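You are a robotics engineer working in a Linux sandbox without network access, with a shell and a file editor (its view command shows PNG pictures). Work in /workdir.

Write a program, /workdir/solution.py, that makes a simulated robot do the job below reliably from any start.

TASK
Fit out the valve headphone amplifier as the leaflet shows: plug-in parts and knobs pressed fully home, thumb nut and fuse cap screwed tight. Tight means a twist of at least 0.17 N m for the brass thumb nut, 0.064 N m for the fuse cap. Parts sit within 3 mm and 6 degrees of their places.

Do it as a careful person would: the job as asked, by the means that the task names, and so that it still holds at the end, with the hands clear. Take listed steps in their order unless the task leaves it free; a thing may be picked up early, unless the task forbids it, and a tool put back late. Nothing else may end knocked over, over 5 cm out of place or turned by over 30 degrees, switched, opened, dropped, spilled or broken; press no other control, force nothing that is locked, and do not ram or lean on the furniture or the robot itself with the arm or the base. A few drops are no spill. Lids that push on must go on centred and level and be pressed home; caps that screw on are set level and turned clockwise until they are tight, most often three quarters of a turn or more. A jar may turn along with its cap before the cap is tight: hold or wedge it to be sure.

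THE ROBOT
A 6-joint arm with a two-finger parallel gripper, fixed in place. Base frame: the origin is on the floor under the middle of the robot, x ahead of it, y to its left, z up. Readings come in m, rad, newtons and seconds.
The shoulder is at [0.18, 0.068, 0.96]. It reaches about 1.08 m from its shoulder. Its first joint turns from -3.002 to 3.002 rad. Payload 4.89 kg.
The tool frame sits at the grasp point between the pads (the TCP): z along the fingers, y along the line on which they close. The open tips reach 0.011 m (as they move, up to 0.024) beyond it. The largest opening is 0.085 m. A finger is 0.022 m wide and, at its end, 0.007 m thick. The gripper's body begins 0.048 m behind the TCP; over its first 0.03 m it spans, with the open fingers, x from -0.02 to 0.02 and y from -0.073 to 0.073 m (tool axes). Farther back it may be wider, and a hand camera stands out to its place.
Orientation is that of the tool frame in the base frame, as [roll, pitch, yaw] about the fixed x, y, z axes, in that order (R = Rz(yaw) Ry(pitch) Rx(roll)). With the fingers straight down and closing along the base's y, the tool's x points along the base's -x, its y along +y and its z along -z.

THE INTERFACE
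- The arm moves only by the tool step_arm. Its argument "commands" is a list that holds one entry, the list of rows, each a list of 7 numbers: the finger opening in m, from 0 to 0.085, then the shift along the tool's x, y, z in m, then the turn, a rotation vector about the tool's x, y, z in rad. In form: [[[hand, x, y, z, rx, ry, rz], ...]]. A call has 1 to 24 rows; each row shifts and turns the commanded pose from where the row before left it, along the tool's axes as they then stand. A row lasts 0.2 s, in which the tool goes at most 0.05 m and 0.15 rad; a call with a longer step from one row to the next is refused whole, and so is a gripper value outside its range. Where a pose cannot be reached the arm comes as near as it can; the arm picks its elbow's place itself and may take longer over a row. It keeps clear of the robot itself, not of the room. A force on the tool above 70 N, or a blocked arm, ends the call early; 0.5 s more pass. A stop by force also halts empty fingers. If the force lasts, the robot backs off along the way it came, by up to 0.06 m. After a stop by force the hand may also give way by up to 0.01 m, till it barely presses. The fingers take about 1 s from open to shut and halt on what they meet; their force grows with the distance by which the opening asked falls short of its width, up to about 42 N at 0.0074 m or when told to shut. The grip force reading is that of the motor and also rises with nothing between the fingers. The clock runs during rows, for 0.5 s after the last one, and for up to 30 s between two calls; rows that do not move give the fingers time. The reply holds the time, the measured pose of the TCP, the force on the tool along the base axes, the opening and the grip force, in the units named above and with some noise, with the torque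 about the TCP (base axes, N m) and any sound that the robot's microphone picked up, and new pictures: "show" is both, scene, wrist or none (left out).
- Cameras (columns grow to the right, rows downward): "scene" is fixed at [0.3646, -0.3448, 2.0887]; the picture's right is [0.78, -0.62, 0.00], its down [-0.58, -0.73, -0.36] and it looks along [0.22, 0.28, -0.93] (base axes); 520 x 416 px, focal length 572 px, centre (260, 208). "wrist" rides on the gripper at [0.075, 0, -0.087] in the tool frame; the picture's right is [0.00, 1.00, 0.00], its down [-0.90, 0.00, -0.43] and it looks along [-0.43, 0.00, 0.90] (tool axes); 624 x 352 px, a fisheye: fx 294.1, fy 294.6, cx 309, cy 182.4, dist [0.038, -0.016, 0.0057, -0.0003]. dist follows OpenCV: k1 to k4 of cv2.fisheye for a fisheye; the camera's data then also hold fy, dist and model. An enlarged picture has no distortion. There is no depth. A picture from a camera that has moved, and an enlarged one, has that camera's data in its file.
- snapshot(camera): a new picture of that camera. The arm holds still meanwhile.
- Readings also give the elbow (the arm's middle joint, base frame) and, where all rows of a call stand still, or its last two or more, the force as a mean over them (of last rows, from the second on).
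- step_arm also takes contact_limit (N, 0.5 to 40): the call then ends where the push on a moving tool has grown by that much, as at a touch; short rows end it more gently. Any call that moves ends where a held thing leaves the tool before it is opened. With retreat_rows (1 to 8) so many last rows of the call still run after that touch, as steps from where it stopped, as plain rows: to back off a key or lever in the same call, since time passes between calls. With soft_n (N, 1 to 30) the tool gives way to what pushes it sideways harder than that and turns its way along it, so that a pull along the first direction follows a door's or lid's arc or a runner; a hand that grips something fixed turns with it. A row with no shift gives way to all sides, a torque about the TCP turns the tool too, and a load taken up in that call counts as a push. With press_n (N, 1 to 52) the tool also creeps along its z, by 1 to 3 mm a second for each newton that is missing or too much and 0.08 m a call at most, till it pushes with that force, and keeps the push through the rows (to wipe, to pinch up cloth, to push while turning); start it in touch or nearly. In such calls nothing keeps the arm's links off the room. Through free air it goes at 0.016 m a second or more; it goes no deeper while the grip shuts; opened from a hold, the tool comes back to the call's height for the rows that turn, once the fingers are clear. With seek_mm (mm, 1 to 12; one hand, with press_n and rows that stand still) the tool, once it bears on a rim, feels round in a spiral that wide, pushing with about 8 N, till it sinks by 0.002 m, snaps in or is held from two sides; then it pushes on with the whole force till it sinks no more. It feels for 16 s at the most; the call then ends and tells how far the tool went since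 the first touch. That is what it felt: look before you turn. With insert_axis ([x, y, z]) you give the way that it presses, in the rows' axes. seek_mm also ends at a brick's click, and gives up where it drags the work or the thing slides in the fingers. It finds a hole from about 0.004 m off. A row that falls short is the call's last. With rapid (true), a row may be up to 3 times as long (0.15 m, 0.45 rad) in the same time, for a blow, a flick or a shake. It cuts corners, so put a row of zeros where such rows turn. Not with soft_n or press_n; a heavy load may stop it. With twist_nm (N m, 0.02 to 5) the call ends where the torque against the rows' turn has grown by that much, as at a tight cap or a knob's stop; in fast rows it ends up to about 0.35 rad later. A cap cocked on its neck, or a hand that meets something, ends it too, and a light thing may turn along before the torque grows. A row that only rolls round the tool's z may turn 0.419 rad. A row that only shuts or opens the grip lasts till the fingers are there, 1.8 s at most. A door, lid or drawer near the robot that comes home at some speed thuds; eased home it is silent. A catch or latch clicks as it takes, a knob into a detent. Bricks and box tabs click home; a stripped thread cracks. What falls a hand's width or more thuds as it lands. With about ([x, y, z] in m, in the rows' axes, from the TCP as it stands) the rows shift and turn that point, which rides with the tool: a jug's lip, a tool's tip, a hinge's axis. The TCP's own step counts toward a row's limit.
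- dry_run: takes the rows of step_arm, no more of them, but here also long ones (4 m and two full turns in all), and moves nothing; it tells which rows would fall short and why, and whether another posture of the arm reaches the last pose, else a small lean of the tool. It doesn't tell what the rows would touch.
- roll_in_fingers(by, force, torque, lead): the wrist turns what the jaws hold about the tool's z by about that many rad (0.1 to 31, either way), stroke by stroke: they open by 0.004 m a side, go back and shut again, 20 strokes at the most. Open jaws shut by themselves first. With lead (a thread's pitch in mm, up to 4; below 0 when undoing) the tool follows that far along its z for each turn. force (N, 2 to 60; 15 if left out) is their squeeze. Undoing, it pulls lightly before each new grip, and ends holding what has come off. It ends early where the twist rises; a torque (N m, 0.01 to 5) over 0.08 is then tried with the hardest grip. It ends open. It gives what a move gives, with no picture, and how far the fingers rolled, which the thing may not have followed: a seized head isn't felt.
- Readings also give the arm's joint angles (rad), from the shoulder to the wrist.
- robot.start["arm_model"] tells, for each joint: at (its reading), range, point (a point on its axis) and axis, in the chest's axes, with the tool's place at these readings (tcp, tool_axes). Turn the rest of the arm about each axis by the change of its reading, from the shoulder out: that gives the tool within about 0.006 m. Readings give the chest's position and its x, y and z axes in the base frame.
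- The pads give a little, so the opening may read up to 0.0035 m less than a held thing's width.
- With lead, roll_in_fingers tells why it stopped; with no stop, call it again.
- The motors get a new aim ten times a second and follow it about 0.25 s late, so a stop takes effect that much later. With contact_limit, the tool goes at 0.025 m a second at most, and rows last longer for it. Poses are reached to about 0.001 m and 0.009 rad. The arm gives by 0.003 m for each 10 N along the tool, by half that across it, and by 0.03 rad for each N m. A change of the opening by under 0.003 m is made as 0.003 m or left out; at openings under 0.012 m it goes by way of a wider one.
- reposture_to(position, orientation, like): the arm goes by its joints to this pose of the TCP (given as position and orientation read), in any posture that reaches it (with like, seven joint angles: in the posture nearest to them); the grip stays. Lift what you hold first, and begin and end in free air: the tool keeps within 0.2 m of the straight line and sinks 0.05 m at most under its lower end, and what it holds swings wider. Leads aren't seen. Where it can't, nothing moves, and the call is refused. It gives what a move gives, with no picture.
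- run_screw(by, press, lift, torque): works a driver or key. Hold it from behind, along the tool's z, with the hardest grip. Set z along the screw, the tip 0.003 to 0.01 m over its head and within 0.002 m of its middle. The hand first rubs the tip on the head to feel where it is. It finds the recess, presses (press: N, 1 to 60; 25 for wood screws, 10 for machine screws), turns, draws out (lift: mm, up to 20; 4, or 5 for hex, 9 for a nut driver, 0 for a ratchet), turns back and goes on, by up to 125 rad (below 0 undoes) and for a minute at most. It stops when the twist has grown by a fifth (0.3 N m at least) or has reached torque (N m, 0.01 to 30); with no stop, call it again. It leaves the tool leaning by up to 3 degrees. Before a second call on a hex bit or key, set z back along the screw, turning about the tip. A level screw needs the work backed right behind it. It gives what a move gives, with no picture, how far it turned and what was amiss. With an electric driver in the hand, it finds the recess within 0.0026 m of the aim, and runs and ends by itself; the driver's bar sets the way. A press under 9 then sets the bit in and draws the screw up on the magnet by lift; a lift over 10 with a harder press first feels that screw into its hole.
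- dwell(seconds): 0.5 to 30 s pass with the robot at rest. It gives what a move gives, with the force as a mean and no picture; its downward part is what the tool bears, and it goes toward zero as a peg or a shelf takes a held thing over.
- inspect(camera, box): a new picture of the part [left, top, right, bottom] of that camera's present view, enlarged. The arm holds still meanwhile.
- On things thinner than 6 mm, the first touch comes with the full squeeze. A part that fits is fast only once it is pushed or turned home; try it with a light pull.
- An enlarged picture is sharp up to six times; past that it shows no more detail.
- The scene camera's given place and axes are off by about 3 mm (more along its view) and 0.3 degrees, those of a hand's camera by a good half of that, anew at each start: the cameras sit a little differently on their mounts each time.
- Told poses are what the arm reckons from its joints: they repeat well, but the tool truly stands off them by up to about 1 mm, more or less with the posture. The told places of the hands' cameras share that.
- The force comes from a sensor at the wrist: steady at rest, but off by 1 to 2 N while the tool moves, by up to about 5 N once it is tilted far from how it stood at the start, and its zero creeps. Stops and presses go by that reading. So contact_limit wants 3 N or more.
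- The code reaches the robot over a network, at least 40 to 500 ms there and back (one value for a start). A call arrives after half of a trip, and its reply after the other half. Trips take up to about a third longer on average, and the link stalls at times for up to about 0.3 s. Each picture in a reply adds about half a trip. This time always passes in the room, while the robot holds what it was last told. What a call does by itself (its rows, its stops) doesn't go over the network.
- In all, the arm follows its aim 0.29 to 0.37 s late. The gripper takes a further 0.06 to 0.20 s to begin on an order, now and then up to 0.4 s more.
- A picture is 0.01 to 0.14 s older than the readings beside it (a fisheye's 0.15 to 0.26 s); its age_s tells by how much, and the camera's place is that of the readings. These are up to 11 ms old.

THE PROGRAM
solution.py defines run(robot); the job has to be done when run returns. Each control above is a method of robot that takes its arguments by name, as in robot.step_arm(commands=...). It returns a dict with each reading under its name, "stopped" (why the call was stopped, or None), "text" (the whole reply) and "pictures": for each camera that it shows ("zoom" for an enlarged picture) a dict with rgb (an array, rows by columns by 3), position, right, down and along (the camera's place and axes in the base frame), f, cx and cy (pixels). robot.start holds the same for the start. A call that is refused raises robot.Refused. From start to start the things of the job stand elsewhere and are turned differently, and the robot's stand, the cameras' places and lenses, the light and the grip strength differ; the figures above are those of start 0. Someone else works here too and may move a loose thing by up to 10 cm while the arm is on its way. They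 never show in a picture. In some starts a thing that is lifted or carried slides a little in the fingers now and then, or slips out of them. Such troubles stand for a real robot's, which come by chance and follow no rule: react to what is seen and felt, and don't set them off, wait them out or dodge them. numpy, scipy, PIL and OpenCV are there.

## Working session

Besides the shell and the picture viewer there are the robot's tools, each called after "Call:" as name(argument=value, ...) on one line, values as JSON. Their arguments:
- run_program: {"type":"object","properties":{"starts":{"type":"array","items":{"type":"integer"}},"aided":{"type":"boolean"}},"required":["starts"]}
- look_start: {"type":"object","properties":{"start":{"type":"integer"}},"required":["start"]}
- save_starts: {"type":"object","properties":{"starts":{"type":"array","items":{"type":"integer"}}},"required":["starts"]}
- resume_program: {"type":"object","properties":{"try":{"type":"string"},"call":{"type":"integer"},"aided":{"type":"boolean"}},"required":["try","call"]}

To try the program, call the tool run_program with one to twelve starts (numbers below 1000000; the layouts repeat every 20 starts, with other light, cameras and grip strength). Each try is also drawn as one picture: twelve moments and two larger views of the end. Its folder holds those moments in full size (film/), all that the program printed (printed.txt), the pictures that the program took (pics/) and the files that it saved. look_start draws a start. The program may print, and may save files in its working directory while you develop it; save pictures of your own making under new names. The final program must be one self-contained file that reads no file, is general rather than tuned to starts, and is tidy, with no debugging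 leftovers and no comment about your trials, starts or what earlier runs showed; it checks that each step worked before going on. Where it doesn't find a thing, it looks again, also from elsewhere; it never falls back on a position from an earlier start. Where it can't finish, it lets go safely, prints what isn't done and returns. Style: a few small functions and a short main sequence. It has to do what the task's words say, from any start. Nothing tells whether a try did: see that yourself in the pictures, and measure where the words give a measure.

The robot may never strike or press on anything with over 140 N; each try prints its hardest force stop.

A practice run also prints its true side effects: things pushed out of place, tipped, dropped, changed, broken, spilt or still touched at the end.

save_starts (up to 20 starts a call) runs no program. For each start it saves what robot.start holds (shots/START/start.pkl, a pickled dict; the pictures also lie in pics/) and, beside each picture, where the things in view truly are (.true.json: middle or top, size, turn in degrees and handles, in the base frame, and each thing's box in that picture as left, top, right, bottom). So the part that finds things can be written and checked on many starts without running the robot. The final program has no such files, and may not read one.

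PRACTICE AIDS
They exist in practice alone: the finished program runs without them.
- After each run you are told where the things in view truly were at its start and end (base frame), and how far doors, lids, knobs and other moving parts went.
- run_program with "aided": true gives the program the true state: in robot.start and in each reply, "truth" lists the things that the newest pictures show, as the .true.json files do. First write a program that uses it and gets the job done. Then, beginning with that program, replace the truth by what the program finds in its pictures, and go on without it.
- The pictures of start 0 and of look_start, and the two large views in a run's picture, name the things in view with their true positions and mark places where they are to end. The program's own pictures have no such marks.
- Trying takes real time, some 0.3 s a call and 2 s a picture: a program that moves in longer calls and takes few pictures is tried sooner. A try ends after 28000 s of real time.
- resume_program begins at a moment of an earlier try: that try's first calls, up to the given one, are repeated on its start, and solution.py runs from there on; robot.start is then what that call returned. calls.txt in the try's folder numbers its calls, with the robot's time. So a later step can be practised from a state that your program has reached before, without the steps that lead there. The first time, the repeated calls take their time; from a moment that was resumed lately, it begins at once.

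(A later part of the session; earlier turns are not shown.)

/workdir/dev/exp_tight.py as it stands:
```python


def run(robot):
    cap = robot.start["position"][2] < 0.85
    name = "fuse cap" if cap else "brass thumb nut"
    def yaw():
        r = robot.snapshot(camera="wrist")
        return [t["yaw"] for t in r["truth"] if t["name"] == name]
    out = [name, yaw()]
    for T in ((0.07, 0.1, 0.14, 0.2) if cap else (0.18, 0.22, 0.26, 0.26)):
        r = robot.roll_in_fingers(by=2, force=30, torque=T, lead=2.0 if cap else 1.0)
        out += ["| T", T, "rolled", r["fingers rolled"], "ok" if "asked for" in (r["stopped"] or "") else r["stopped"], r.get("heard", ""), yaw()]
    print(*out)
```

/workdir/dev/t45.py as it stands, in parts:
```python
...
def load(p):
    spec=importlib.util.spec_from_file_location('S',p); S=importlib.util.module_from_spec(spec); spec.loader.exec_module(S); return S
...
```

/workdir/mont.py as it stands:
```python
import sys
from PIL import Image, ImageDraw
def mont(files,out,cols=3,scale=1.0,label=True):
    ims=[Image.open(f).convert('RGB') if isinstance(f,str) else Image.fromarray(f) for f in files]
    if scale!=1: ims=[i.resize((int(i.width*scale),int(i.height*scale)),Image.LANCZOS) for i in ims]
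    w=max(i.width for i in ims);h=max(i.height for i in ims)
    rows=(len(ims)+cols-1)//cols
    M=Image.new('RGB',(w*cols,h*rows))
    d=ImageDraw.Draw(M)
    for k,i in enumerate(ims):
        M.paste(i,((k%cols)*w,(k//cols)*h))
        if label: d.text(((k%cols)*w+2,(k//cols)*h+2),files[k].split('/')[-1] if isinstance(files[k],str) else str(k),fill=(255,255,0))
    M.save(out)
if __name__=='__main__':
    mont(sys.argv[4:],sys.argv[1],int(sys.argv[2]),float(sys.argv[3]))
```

```bash
cd /workdir; for r in runs/047_* runs/045_start176 runs/046_start176; do echo "$r: $(cat $r/printed.txt | tr '\n' ';' | cut -c1-200) $(grep roll_in $r/calls.txt | awk '{printf "%s(%d) ", $1,$2}')"; done; python3 - <<'E'
import pickle
for r in ('045_start176','046_start176'):
    L=pickle.load(open(f'/workdir/runs/{r}/log.pkl','rb'))
    print(r)
    for e in L:
        if e[0]=='roll_in_fingers': print('  ',e[1]['torque'],e[2]['fingers rolled'],e[2]['strokes'],e[2]['position'][2],str(e[2]['stopped'])[-20:],e[2]['grip_force'])
E
cat dev/final_d.py dev/exp_tight.py > solution.py
```

```text
runs/047_start240:  50(196) 51(262) 52(298) 53(310) 54(323) 55(336) 56(350) 89(470) 90(483) 91(496) 92(508) 93(521) 
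runs/047_start241:  49(196) 50(262) 51(299) 52(314) 53(327) 54(340) 55(354) 88(478) 89(491) 90(504) 91(518) 92(531) 
runs/047_start242:  50(187) 51(253) 52(290) 53(303) 54(321) 55(334) 56(347) 89(465) 90(478) 91(491) 92(504) 93(516) 
runs/047_start243:  66(212) 67(277) 68(312) 69(325) 70(338) 71(352) 72(364) 106(475) 107(487) 108(500) 109(513) 110(525) 
runs/047_start244:  49(188) 50(255) 51(291) 52(304) 53(317) 54(330) 55(343) 88(464) 89(477) 90(490) 91(502) 92(515) 
runs/047_start245:  50(204) 51(271) 52(310) 53(323) 54(337) 55(351) 56(366) 89(495) 90(508) 91(522) 92(535) 93(548) 
runs/047_start246:  49(196) 50(261) 51(297) 52(310) 53(325) 54(338) 55(351) 108(530) 109(543) 110(556) 111(569) 112(582) 
runs/047_start247:  58(218) 59(283) 60(320) 61(333) 62(347) 63(363) 64(376) 97(505) 98(518) 99(531) 100(544) 101(557) 
runs/047_start248:  50(190) 51(256) 52(292) 53(305) 54(321) 55(334) 56(346) 90(473) 91(486) 92(498) 93(511) 94(524) 
runs/047_start249:  50(189) 51(253) 52(289) 53(302) 54(315) 55(327) 56(340) 89(458) 90(471) 91(483) 92(495) 93(508) 
runs/045_start176:  50(191) 51(256) 52(292) 53(306) 54(320) 55(332) 56(345) 90(475) 91(488) 92(501) 93(514) 94(527) 
runs/046_start176:  50(190) 51(255) 52(293) 53(307) 54(320) 55(333) 56(346) 89(472) 90(485) 91(498) 92(511) 93(525) 
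045_start176
   0.22 18.151 7 0.8724 None 0.0
   0.22 15.708 6 0.8714 None 0.0
   0.22 3.944 4 0.8715 the torque asked for 0.0
   0.264 0.0 2 0.8716 the torque asked for 0.0
   0.264 0.0 2 0.8717 the torque asked for 0.1
   0.264 0.0 2 0.8718 the torque asked for 0.1
   0.22 0.0 2 0.8719 the torque asked for 0.1
   0.1 12.776 7 0.8385 the torque asked for 0.0
   0.12 0.017 2 0.8386 the torque asked for 0.2
   0.12 0.0 2 0.8387 the torque asked for 0.0
   0.12 0.0 2 0.8389 the torque asked for 0.0
   0.1 0.017 2 0.8393 the torque asked for 0.0
046_start176
   0.22 18.151 7 0.8724 None 0.0
   0.22 15.708 6 0.8712 None 0.0
   0.22 3.944 4 0.8714 the torque asked for 0.1
   0.264 0.0 2 0.8715 the torque asked for 0.1
   0.264 0.0 2 0.8717 the torque asked for 0.0
   0.264 0.0 2 0.8717 the torque asked for 0.1
   0.22 0.0 2 0.872 the torque asked for 0.0
   0.1 12.235 7 0.8382 the torque asked for 0.1
   0.12 0.0 2 0.8384 the torque asked for 0.1
   0.12 0.017 2 0.8385 the torque asked for 0.0
   0.12 0.017 2 0.8387 the torque asked for 0.1
   0.1 0.0 2 0.8389 the torque asked for 0.1
```

Call:
resume_program(try="047_start243", call=72, aided=true)

```text
start 243: the program ran to its end; ended at 416 s after 9 calls; force stops 0; side effects: none; picture: runs/048_start243/film.png
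truly, at the start (base frame, m): amplifier chassis middle [0.491, -0.603, 0.797], turned -133.0 degrees; valve screen middle [0.476, -0.42, 0.778], turned -117.0 degrees; valve screen middle [0.35, -0.395, 0.778], turned -108.0 degrees; transformer cover middle [0.545, -0.25, 0.766], turned 128.0 degrees; fuse middle [0.555, -0.357, 0.778], turned -135.0 degrees; large valve middle [0.679, -0.481, 0.815], turned -135.0 degrees; small valve middle [0.636, -0.438, 0.796], turned -135.0 degrees; capacitor middle [0.595, -0.397, 0.791], turned -135.0 degrees; control knob middle [0.711, -0.388, 0.749], turned 180.0 degrees; large valve middle [0.375, -0.785, 0.815], turned -135.0 degrees; small valve middle [0.332, -0.742, 0.796], turned -135.0 degrees; capacitor middle [0.291, -0.701, 0.791], turned -135.0 degrees; control knob middle [0.327, -0.534, 0.749], turned 132.0 degrees; brass thumb nut middle [0.404, -0.435, 0.747], turned -7.0 degrees; fuse cap middle [0.171, -0.605, 0.752], turned -74.0 degrees; jack adapter middle [0.251, -0.661, 0.77], turned -135.0 degrees
truly, at the end (base frame, m): amplifier chassis middle [0.491, -0.604, 0.797], turned -133.0 degrees; valve screen middle [0.476, -0.42, 0.778], turned -117.0 degrees; valve screen middle [0.35, -0.395, 0.778], turned -108.0 degrees; transformer cover middle [0.527, -0.638, 0.816], turned 137.0 degrees; large valve middle [0.679, -0.481, 0.815], turned -135.0 degrees; small valve middle [0.636, -0.438, 0.796], turned -135.0 degrees; capacitor middle [0.595, -0.397, 0.791], turned -135.0 degrees; control knob middle [0.711, -0.388, 0.749], turned 180.0 degrees; large valve middle [0.375, -0.785, 0.815], turned -135.0 degrees; small valve middle [0.332, -0.742, 0.796], turned -135.0 degrees; capacitor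 middle [0.291, -0.701, 0.791], turned -135.0 degrees; control knob middle [0.327, -0.534, 0.749], turned 132.0 degrees; brass thumb nut middle [0.528, -0.638, 0.85], turned -46.0 degrees; fuse cap middle [0.171, -0.605, 0.752], turned -74.0 degrees; jack adapter middle [0.251, -0.661, 0.77], turned -135.0 degrees; amplifier leaflet middle [0.641, -0.769, 0.873], turned -135.0 degrees
brass thumb nut [-46.0] | T 0.18 rolled 0.0 ok  [-46.0] | T 0.22 rolled 0.0 ok  [-46.0] | T 0.26 rolled 0.0 ok  [-46.0] | T 0.26 rolled 0.0 ok  [-46.0]
```

Call:
resume_program(try="045_start176", call=56, aided=true)

```text
start 176: the program ran to its end; ended at 400 s after 9 calls; force stops 0; side effects: none; picture: runs/049_start176/film.png
truly, at the start (base frame, m): amplifier chassis middle [0.366, 0.672, 0.797], turned -49.0 degrees; valve screen middle [0.224, 0.967, 0.778], turned 131.0 degrees; valve screen middle [0.323, 0.506, 0.778], turned -175.0 degrees; transformer cover middle [0.084, 0.836, 0.766], turned -171.0 degrees; large valve middle [0.269, 0.891, 0.815], turned -45.0 degrees; small valve middle [0.226, 0.849, 0.796], turned -45.0 degrees; capacitor middle [0.185, 0.808, 0.791], turned -45.0 degrees; control knob middle [0.097, 0.693, 0.749], turned -50.0 degrees; large valve middle [0.573, 0.587, 0.815], turned -45.0 degrees; small valve middle [0.53, 0.544, 0.796], turned -45.0 degrees; capacitor middle [0.489, 0.503, 0.791], turned -45.0 degrees; control knob middle [0.17, 0.598, 0.749], turned -31.0 degrees; brass thumb nut middle [0.262, 0.528, 0.747], turned -58.0 degrees; fuse cap middle [0.534, 0.451, 0.752], turned 82.0 degrees; jack adapter middle [0.449, 0.463, 0.77], turned -45.0 degrees; peg tier middle [-0.046, 0.88, 0.756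], turned -45.0 degrees
truly, at the end (base frame, m): amplifier chassis middle [0.366, 0.672, 0.797], turned -49.0 degrees; valve screen middle [0.224, 0.967, 0.778], turned 131.0 degrees; valve screen middle [0.323, 0.506, 0.778], turned -175.0 degrees; transformer cover middle [0.404, 0.704, 0.816], turned 130.0 degrees; fuse middle [0.145, 0.767, 0.778], turned -45.0 degrees; large valve middle [0.269, 0.891, 0.815], turned -45.0 degrees; small valve middle [0.226, 0.849, 0.796], turned -45.0 degrees; capacitor middle [0.185, 0.808, 0.791], turned -45.0 degrees; control knob middle [0.097, 0.693, 0.749], turned -50.0 degrees; large valve middle [0.573, 0.587, 0.815], turned -45.0 degrees; small valve middle [0.53, 0.544, 0.796], turned -45.0 degrees; capacitor middle [0.489, 0.503, 0.791], turned -45.0 degrees; control knob middle [0.17, 0.598, 0.749], turned -31.0 degrees; brass thumb nut middle [0.404, 0.704, 0.85], turned -36.0 degrees; jack adapter middle [0.449, 0.463, 0.77], turned -45.0 degrees; amplifier leaflet middle [0.526, 0.844, 0.873], turned -44.0 degrees
brass thumb nut [-35.0] | T 0.18 rolled 0.0 ok  [-35.0] | T 0.22 rolled 0.0 ok  [-36.0] | T 0.26 rolled 0.0 ok  [-36.0] | T 0.26 rolled 0.0 ok  [-36.0]
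```

```bash
cd /workdir; cp dev/final_d.py solution.py; sed -n 24,66p runs/047_start243/calls.txt | awk '{printf "%s:%d:%s ", $1,$2,substr($4,1,4)}'
```

```text
24:69:step 25:71:step 26:78:step 27:79:step 28:80:step 29:81:insp 30:81:insp 31:84:step 32:86:step 33:89:step 34:91:step 35:93:step 36:94:step 37:94:insp 38:94:insp 39:97:step 40:99:step 41:102:step 42:104:step 43:106:step 44:107:step 45:107:insp 46:108:insp 47:110:step 48:115:step 49:117:step 50:119:step 51:121:step 52:121:insp 53:125:step 54:125:insp 55:126:step 56:128:step 57:130:step 58:131:step 59:137:step 60:138:step 61:138:insp 62:138:insp 63:140:step 64:142:step 65:144:step 66:212:roll 
```

```bash
cd /workdir; for b in 024 025 036 042 045 046 047; do echo -n "$b: "; for r in runs/${b}_*; do echo -n "$(grep -m1 roll_in $r/calls.txt | cut -d' ' -f1) "; done; echo; done; ls runs/047_start243/pics/*.png | sed -n 12,22p | xargs -n1 basename | tr '\n' ' '; ls runs/047_start247/pics/*.png | sed -n 12,20p | xargs -n1 basename | tr '\n' ' '; sed -n 20,58p runs/047_start247/calls.txt | awk '{printf "%s:%d:%s ", $1,$2,substr($4,1,4)}'; ls runs/047_start243/pics/*.png | sed -n 12,19p | xargs python3 mont.py /tmp/m243.png 4 0.55
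```

```text
024: 50 49 50 50 49 50 49 49 50 49 
025: 50 93 49 55 50 56 49 56 78 49 
036: 50 49 49 50 49 50 49 49 50 49 
042: 49 55 49 105 50 56 49 56 50 49 
045: 50 56 50 90 50 
046: 49 50 56 64 50 
047: 50 49 50 66 49 50 49 58 50 50 
026_zoom.png 036_zoom.png 037_zoom.png 046_zoom.png 047_zoom.png 056_zoom.png 057_zoom.png 065_zoom.png 068_zoom.png 076_zoom.png 077_zoom.png 027_zoom.png 036_zoom.png 037_zoom.png 047_zoom.png 048_zoom.png 056_zoom.png 058_zoom.png 067_zoom.png 068_zoom.png 20:71:step 21:71:insp 22:73:step 23:76:step 24:78:step 25:80:step 26:85:step 27:86:step 28:87:insp 29:88:insp 30:90:step 31:93:step 32:96:step 33:99:step 34:101:step 35:103:step 36:103:insp 37:104:insp 38:107:step 39:112:step 40:114:step 41:116:step 42:118:step 43:119:insp 44:124:step 45:124:insp 46:126:step 47:128:step 48:130:step 49:132:step 50:138:step 51:139:step 52:140:insp 53:141:insp 54:143:step 55:145:step 56:148:step 57:150:step 58:218:roll 
```

View /tmp/m243.png

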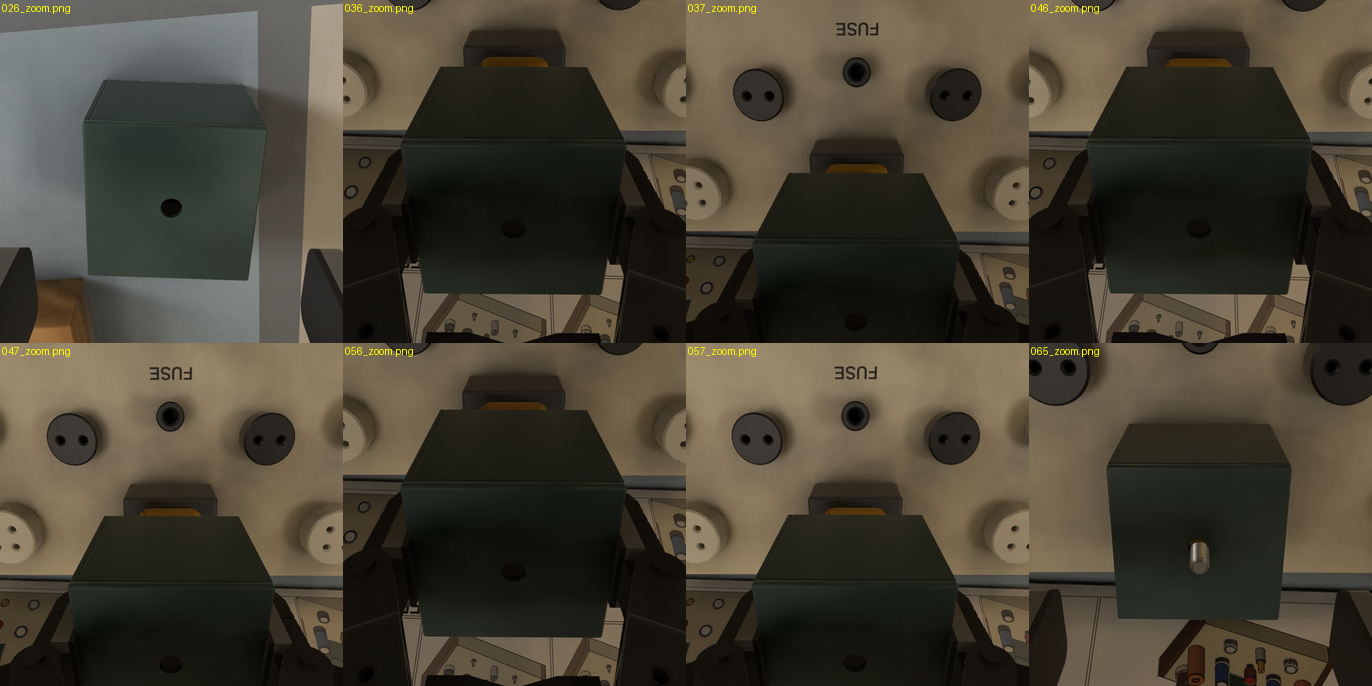

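```bash
cd /workdir && cmp solution.py dev/final_d.py && echo same && wc -l solution.py && ls runs | tail -15
```

```text
same
1185 solution.py
046_start171
046_start173
046_start176
047_start240
047_start241
047_start242
047_start243
047_start244
047_start245
047_start246
047_start247
047_start248
047_start249
048_start243
049_start176
```

```bash
cd /workdir && sed -n 1,420p solution.py
```

```text
"""Fits out the valve headphone amplifier. Lengths are in mm, angles in rad.

Every thing is described once, as a few boxes, cans and balls. That description serves to find
it in the hand camera's pictures, to measure its pose and to keep the hand clear of it.
"""
from collections import namedtuple
from functools import cached_property
from itertools import product
from typing import NamedTuple

import cv2
import numpy as np
from numpy.linalg import inv, norm
from scipy.optimize import least_squares
from scipy.spatial.transform import Rotation

UP = np.array([0.0, 0.0, 1.0])
TABLE = 740.0


class Trouble(Exception):
    """A step did not work."""


# ---------------------------------------------------------------- geometry

def frame(place=(0, 0, 0), turn=(0, 0, 0)):
    pose = np.eye(4)
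    pose[:3, :3] = Rotation.from_rotvec(turn).as_matrix()
    pose[:3, 3] = place
    return pose


def put(pose, points):
    return np.asarray(points) @ pose[:3, :3].T + pose[:3, 3]


def turn_of(pose):
    return Rotation.from_matrix(pose[:3, :3]).as_rotvec()


def raised(pose, height):
    return frame(height * UP) @ pose


def spins(degrees):
    return np.array([frame(turn=angle * UP) for angle in np.radians(degrees)])


def dot(a, b):
    return (a * b) @ np.ones(3)


def unit(v):
    return v / (norm(v, axis=-1, keepdims=True) + 1e-12)


def heading(v):
    return np.arctan2(v[1], v[0])


def pointing_down(yaw, tilt=0.0):
    """Tool orientation that faces along yaw; a positive tilt swings the fingers forward."""
    return frame(turn=yaw * UP) @ frame(turn=(0, np.pi - tilt, 0))


def tilt_of(tool):
    return np.arccos(np.clip(-tool[..., 2, 2], -1, 1))


Solid = namedtuple("Solid", "centre half curved colour")


def box(x_half, y_half, low, high, colour=None, x=0, y=0):
    return Solid((x, y, (low + high) / 2), (x_half, y_half, (high - low) / 2), (0, 0, 0), colour)


def can(radius, low, high, colour=None, x=0, y=0):
    return box(radius, radius, low, high, colour, x, y)._replace(curved=(1, 1, 0))


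def disc(radius, z, colour):
    return can(radius, z - 0.1, z + 0.1, colour)


def ball(radius, z, colour=None):
    return Solid((0, 0, z), (radius,) * 3, (1, 1, 1), colour)


def strokes(solid, eye):
    """A solid's edges and outlines, as seen from eye, as polylines about its centre."""
    (hx, hy, hz), eye = solid.half, eye - solid.centre
    angles = np.linspace(0, 2 * np.pi, int(np.clip(4 * hx, 16, 48)) + 1)
    circle = np.c_[np.cos(angles), np.sin(angles), 0 * angles]
    if solid.curved[2]:
        across = unit(np.cross(eye, (0.6, 0.8, 0)))
        plane = np.array([across, np.cross(unit(eye), across), UP])
        near = hx / norm(eye)
        return [hx * (near * unit(eye) + np.sqrt(1 - min(near, 1) ** 2) * circle @ plane)]

    def line(a, b):
        return np.linspace(a, b, int(np.clip(norm(a - b) / 2, 2, 30)) + 1)

    if solid.curved[0]:
        rims = [hx * circle]
        grazing = heading(eye) + np.arccos(hx / max(hx, norm(eye[:2]))) * np.array([-1, 1])
        posts = hx * np.c_[np.cos(grazing), np.sin(grazing), [0, 0]]
    else:
        posts = np.array([[hx, hy, 0], [-hx, hy, 0], [-hx, -hy, 0], [hx, -hy, 0]])
        rims = [line(posts[k - 1], posts[k]) for k in range(4)]
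    if hz < 0.5:
        return rims
    return ([rim + z * UP for rim in rims for z in (hz, -hz)]
            + [line(post - hz * UP, post + hz * UP) for post in posts])


class Body:
    """Solids that share a pose."""

    def __init__(self, solids, pose, kind=None):
        self.solids, self.pose, self.kind = solids, pose, kind
        self.centre, self.half, self.curved = (np.array([s[k] for s in solids], float) for k in range(3))

    def at(self, pose):
        return Body(self.solids, pose, self.kind)

    @property
    def place(self):
        return self.pose[:3, 3]

    @property
    def middle(self):
        return put(self.pose, self.centre[0])

    @property
    def top(self):
        """The height of the body over its own origin."""
        return (self.centre + self.half)[:, 2].max()

    @property
    def bottom(self):
        return (self.centre - self.half)[:, 2].min()

    @property
    def upright(self):
        return self.pose[2, 2] > 0.9

    @property
    def lying(self):
        return abs(self.pose[2, 2]) < 0.9

    @property
    def round(self):
        return bool(self.curved[0, 0])

    def turned(self, degrees):
        """Copies turned about the vertical through the middle."""
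        return [self.at(pose) for pose in frame(self.middle) @ spins(degrees) @ frame(-self.middle) @ self.pose]

    def distance(self, points):
        """How far each point is from each solid, 0 inside it."""
        offset = np.abs(put(inv(self.pose), points)[:, None] - self.centre)
        flat = np.maximum(offset - self.half, 0) * (1 - self.curved)
        radial = np.maximum(np.sqrt(dot(offset, offset * self.curved)) - self.half[:, 0], 0)
        return np.sqrt(dot(flat, flat) + radial ** 2)

    def hits(self, eye, points, shrink=0.0):
        """For each ray from eye to a point, and each solid: the share of the way at which it enters."""
        half = np.maximum(self.half - shrink, 1e-3)
        start = (put(inv(self.pose), eye) - self.centre) / half
        way = ((points - eye) @ self.pose[:3, :3])[:, None] / half + 1e-12
        near, far = (-np.sign(way) - start) / way, (np.sign(way) - start) / way
        a, b = dot(way, way * self.curved) + 1e-12, dot(way, start * self.curved)
        root = b * b - a * (dot(start, start * self.curved) - 1)
        enter = np.maximum(near.max(2), (-b - np.sqrt(np.abs(root))) / a)
        leave = np.minimum(far.min(2), (-b + np.sqrt(np.abs(root))) / a)
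        return np.where((root > 0) & (enter < leave) & (enter > 0), enter, np.inf)

    @property
    def opaque(self):
        return Body([s for s in self.solids if s.colour], self.pose)

    def outline(self, eye, others):
        """Points on the edges that can be seen from eye, and the edges' directions there."""
        own, own_eye = self.opaque, put(inv(self.pose), eye)
        lines = [line + s.centre for s in own.solids for line in strokes(s, own_eye)]
        points = put(self.pose, np.vstack([(line[1:] + line[:-1]) / 2 for line in lines]))
        ways = unit(np.vstack([np.diff(line, axis=0) for line in lines])) @ self.pose[:3, :3].T
        seen = in_sight(eye, points, [own, *others])
        return points[seen], ways[seen]

    def patches(self, eye, others):
        """For each colour, points of the surface that show it to eye."""
        own = self.opaque
        z = np.linspace(-0.95, 0.95, 30)
        pattern = 0.87 * unit(np.c_[np.cos(37 * z), np.sin(37 * z), z / np.sqrt(1 - z * z)])
        aims = put(self.pose, (own.centre[:, None] + own.half[:, None] * pattern).reshape(-1, 3))
        shares = own.hits(eye, aims)
        points = eye + np.minimum(shares.min(1), 1)[:, None] * (aims - eye)
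        colours = np.array([s.colour for s in own.solids])[shares.argmin(1)]
        seen = in_sight(eye, points, others)
        return {colour: thinned(points[seen & (colours == colour)], 24) for colour in set(colours[seen])}

    def cloud(self, spacing):
        """Points that fill the body."""
        points = []
        for centre, half, curved in zip(self.centre, self.half, self.curved):
            grid = np.array(list(product(*(np.linspace(-1, 1, int(2 * h / spacing) + 2) for h in half))))
            grid /= 1 + curved * (np.maximum(norm(grid * curved, axis=1, keepdims=True), 1) - 1)
            points.append(centre + half * grid)
        return put(self.pose, np.vstack(points))


def near(bodies, point, radius):
    return [body for body in bodies if body.distance(point[None]).min() < radius]


def in_sight(eye, points, bodies, shrink=0.15):
    seen = np.ones(len(points), bool)
    for body in bodies:
        seen &= body.hits(eye, points, shrink).min(1) > 1
    return seen


def thinned(items, most):
    return items[::len(items) // most + 1]


# ---------------------------------------------------------------- pictures

# hue in degrees and its tolerance; ranges of saturation and of brightness against the picture's median
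COLOURS = {
    "any": (0, 999, 0.0, 1.0, 0.0, 9.0),
    "vivid": (0, 999, 0.6, 1.0, 0.25, 9.0),
    "leaf": (125, 40, 0.3, 1.0, 0.1, 9.0),
    "black": (0, 999, 0.0, 1.0, 0.0, 0.7),
    "white": (0, 999, 0.0, 0.3, 0.8, 9.0),
    "steel": (0, 999, 0.0, 0.45, 0.2, 9.0),
    "cream": (42, 40, 0.05, 0.4, 0.9, 9.0),
    "green": (130, 55, 0.08, 0.4, 0.15, 0.9),
    "blue": (228, 18, 0.35, 1.0, 0.2, 9.0),
    "red": (2, 10, 0.5, 1.0, 0.2, 9.0),
    "copper": (23, 6, 0.45, 1.0, 0.2, 9.0),
    "brown": (24, 14, 0.3, 1.0, 0.1, 1.2),
    "wood": (32, 9, 0.4, 0.8, 0.3, 9.0),
    "brass": (42, 10, 0.5, 1.0, 0.2, 9.0),
}
UNSEEN = 0.2
LEVEL = (20, 20, 0, 0, 0, 0.3)


def packed(maps):
    """Maps of values from 0 to 1 as bytes, with a border that stands for all that lies outside the picture."""
    return np.array([np.uint8(255 * np.pad(layer, 1, constant_values=UNSEEN)) for layer in maps])


class View:
    """An enlarged picture of the hand camera."""

    def __init__(self, picture, tool, mount, opening):
        self.tool, self.mount, self.hand = tool, mount, gripper(opening, tool)
        self.f, self.middle = float(picture["f"]), np.array([picture["cx"], picture["cy"]]) - 0.5
        self.rgb = cv2.GaussianBlur(picture["rgb"].astype(np.float32), (0, 0), 1.0)
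        self.size = np.array(self.rgb.shape[1::-1])

    @property
    def eye(self):
        return (self.tool @ self.mount)[:3, 3]

    def pixels(self, points):
        seen = put(inv(self.tool @ self.mount), points)
        return self.middle + self.f * seen[..., :2] / np.maximum(seen[..., 2:], 1)

    def normals(self, points, ways):
        return unit(self.pixels(points + 0.1 * ways) - self.pixels(points)) @ [[0, -1], [1, 0]]

    def directions(self, points, ways):
        return np.round(heading(self.normals(points, ways).T) * 8 / np.pi).astype(int) % 8

    def shows(self, points, border=0):
        return (np.abs(self.pixels(points) - self.size / 2) < self.size / 2 - border).all(-1)

    @cached_property
    def edges(self):
        """For eight directions, how clearly an edge across that direction passes by each pixel."""
        tone = np.log(self.rgb + 25)
        dx, dy = (cv2.Sobel(tone, -1, *order, scale=1 / 8) for order in ((1, 0), (0, 1)))
        xx, xy, yy = (dx * dx).sum(2), (dx * dy).sum(2), (dy * dy).sum(2)
        normal, clear = np.arctan2(2 * xy, xx - yy) / 2, (xx + yy) / (xx + yy + 0.025 ** 2)
        return packed(cv2.dilate(clear * np.cos(normal - k * np.pi / 8) ** 8, np.ones((3, 3))) for k in range(8))

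    @cached_property
    def colours(self):
        """For each colour, how well each pixel agrees with it. Glare may hide the colour of a metal."""
        hue, saturation, value = cv2.split(cv2.cvtColor(self.rgb, cv2.COLOR_RGB2HSV))
        glare = 0.7 * (value > min(1.4 * np.median(value), 235))
        value = np.log((value + 1) / np.median(value))

        def likeness(centre, slack, pale, rich, dark, bright):
            return np.exp(-(np.maximum(np.abs((hue - centre + 180) % 360 - 180) / slack - 1, 0) * 2) ** 2
                          - ((saturation - np.clip(saturation, pale, rich)) / 0.1) ** 2
                          - ((value - np.clip(value, np.log(dark + 0.01), np.log(bright))) / 0.25) ** 2)

        return {name: packed([np.maximum(likeness(*ranges), glare * (name in ("brass", "copper")))])
                for name, ranges in COLOURS.items()}

    def sample(self, maps, layers, points, shifts=np.zeros((1, 3))):
        """For each shift of the points, the mean of the maps at their pixels."""
        camera = inv(self.tool @ self.mount)
        seen = np.float32(put(camera, points).T)[:, None] + np.float32(camera[:3, :3] @ shifts.T)[..., None]
        scale = self.f / np.maximum(seen[2], 1)
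        column, row = (np.clip(seen[k] * scale + float(self.middle[k] + 1.5), 0, int(self.size[k] + 1)).astype(int)
                       for k in range(2))
        return maps[layers, row, column].mean(-1) / 255

    def support(self, body, others=()):
        """The share of the body's outline in view that has an edge in the picture, and that outline's length."""
        points, ways = body.outline(self.eye, [self.hand, *others])
        points, ways = points[self.shows(points, 2)], ways[self.shows(points, 2)]
        if len(points) < 9:
            return 0.0, 0
        return self.sample(self.edges, self.directions(points, ways), points)[0], len(points)

    def agreement(self, body, others=()):
        return self.support(body, others)[0]

    def search(self, body, reach=3, others=()):
        """Slides the body level, by up to reach, to where it looks most like the picture: score and body."""
        if reach > 4:
            score, body = self.slide(body, reach, [], near(others, body.place, reach + 30))
            if not score:
                return score, body
        return self.slide(body, min(reach, 4), [self.hand, *others], [])

    def slide(self, body, reach, hiding, blocking):
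        points, ways = (thinned(v, 250) for v in body.outline(self.eye, hiding))
        patches = body.patches(self.eye, hiding)
        step = 3 * norm(body.place - self.eye) / self.f
        ticks = step * np.arange(-int(reach / step), int(reach / step) + 1)
        shifts = np.stack(np.meshgrid(ticks, ticks, [0]), -1).reshape(-1, 3)
        shifts = shifts[norm(shifts, axis=1) <= reach]
        for other in blocking:
            shifts = shifts[other.distance(body.middle + shifts).min(1) > 0.7 * body.half[0].min() * body.round]
        if not (len(points) and len(shifts) and patches):
            return 0.0, body
        colour = np.prod([self.sample(self.colours[name], 0, spots, shifts) ** (1 / len(patches))
                          for name, spots in patches.items()], axis=0)
        likely = np.argsort(-colour)[:600]
        scores = colour[likely] * self.sample(self.edges, self.directions(points, ways), points, shifts[likely])
        score = np.average([scores.max(), UNSEEN], weights=[len(points), 12])
        return score, body.at(frame(shifts[likely[scores.argmax()]]) @ body.pose)

    def marks(self, body, span, others):
        """Outline points with the edge found within span of each: point, pixel and pixel normal per mm."""
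        scale = self.f / norm(body.place - self.eye)
        steps = np.arange(-int(2 * span * scale) - 6, int(2 * span * scale) + 7) / 2
        points, ways = body.outline(self.eye, [self.hand, *others])
        inside = self.shows(points, steps[-1] + 1)
        points, normals = points[inside], self.normals(points[inside], ways[inside])
        if not len(points):
            return points, normals, normals
        grid = (self.pixels(points)[:, None] + steps[:, None] * normals[:, None]).astype(np.float32)
        profile = cv2.remap(self.rgb, grid[..., 0], grid[..., 1], cv2.INTER_LINEAR)
        slope, steps = norm(profile[:, 2:] - profile[:, :-2], axis=2), steps[1:-1]
        peak = (slope * np.exp(-(steps / steps[-1]) ** 2))[:, 1:-1].argmax(1) + 1
        for _ in range(3):
            before, top, after = (slope[np.arange(len(peak)), peak + k] for k in (-1, 0, 1))
            peak = np.clip(peak + (after > top) - (before > top), 1, len(steps) - 2)
        found = (top >= np.maximum(before, after)) & (top > 3)
        offset = steps[peak] + (before - after) / np.minimum(before - 2 * top + after, -1e-6) / 4
        return points[found], (self.pixels(points) + offset[:, None] * normals)[found], normals[found] / scale


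def best_match(views, guesses, reach, others=()):
    """The score and the body that the pictures bear out best, within reach of one of the guesses."""
    matches = [view.search(guess, reach, others) for view, guess in product(views, guesses)
               if view.shows(guess.middle, -reach * view.f / norm(guess.place - view.eye))]
    return max(matches, key=lambda match: match[0], default=(0.0, None))


def fit(views, body, leeway=LEVEL, basis=None, others=(), spans=(3, 1.5, 0.7), mount_leeway=(0,) * 6):
    """Moves the body, and the camera on its mount, till the outline lies on the pictures' edges.

    A leeway tells how far each of the three shifts and turns is expected to go, along the axes of basis.
    """
    basis = frame(body.place) if basis is None else basis
    spread, mount = np.r_[leeway, mount_leeway].astype(float), views[0].mount
    free = np.flatnonzero(spread)

    def moved(x):
        change = np.zeros(12)
        change[free] = x * spread[free]
        for view in views:
            view.mount = mount @ frame(change[6:9], change[9:])
        return basis @ frame(change[:3], change[3:6]) @ inv(basis) @ body.pose

    def misfit(x, pose, marks):
        step = moved(x) @ inv(pose)
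        gaps = [((view.pixels(put(step, points)) - pixels) * normals).sum(1)
                for view, (points, pixels, normals) in zip(views, marks)]
        return np.concatenate([*gaps, 0.1 * x])

    x = np.zeros(len(free))
    for span in spans:
        pose = moved(x)
        marks = [view.marks(body.at(pose), span, others) for view in views]
        x = least_squares(misfit, x, args=(pose, marks), loss="cauchy", f_scale=span / 3, max_nfev=15).x
    return body.at(moved(x))


# ---------------------------------------------------------------- the arm

SHOULDER = np.array([60.0, 0.0, 960.0])
CAMERA = frame((75, 0, -87), (0, -0.4449, 0)) @ frame(turn=np.pi / 2 * UP)
WIDE_OPEN = 85.0
LAST_JOINT = 2.95
WRIST_RADIUS = 65.0


def finger_reach(opening):
```

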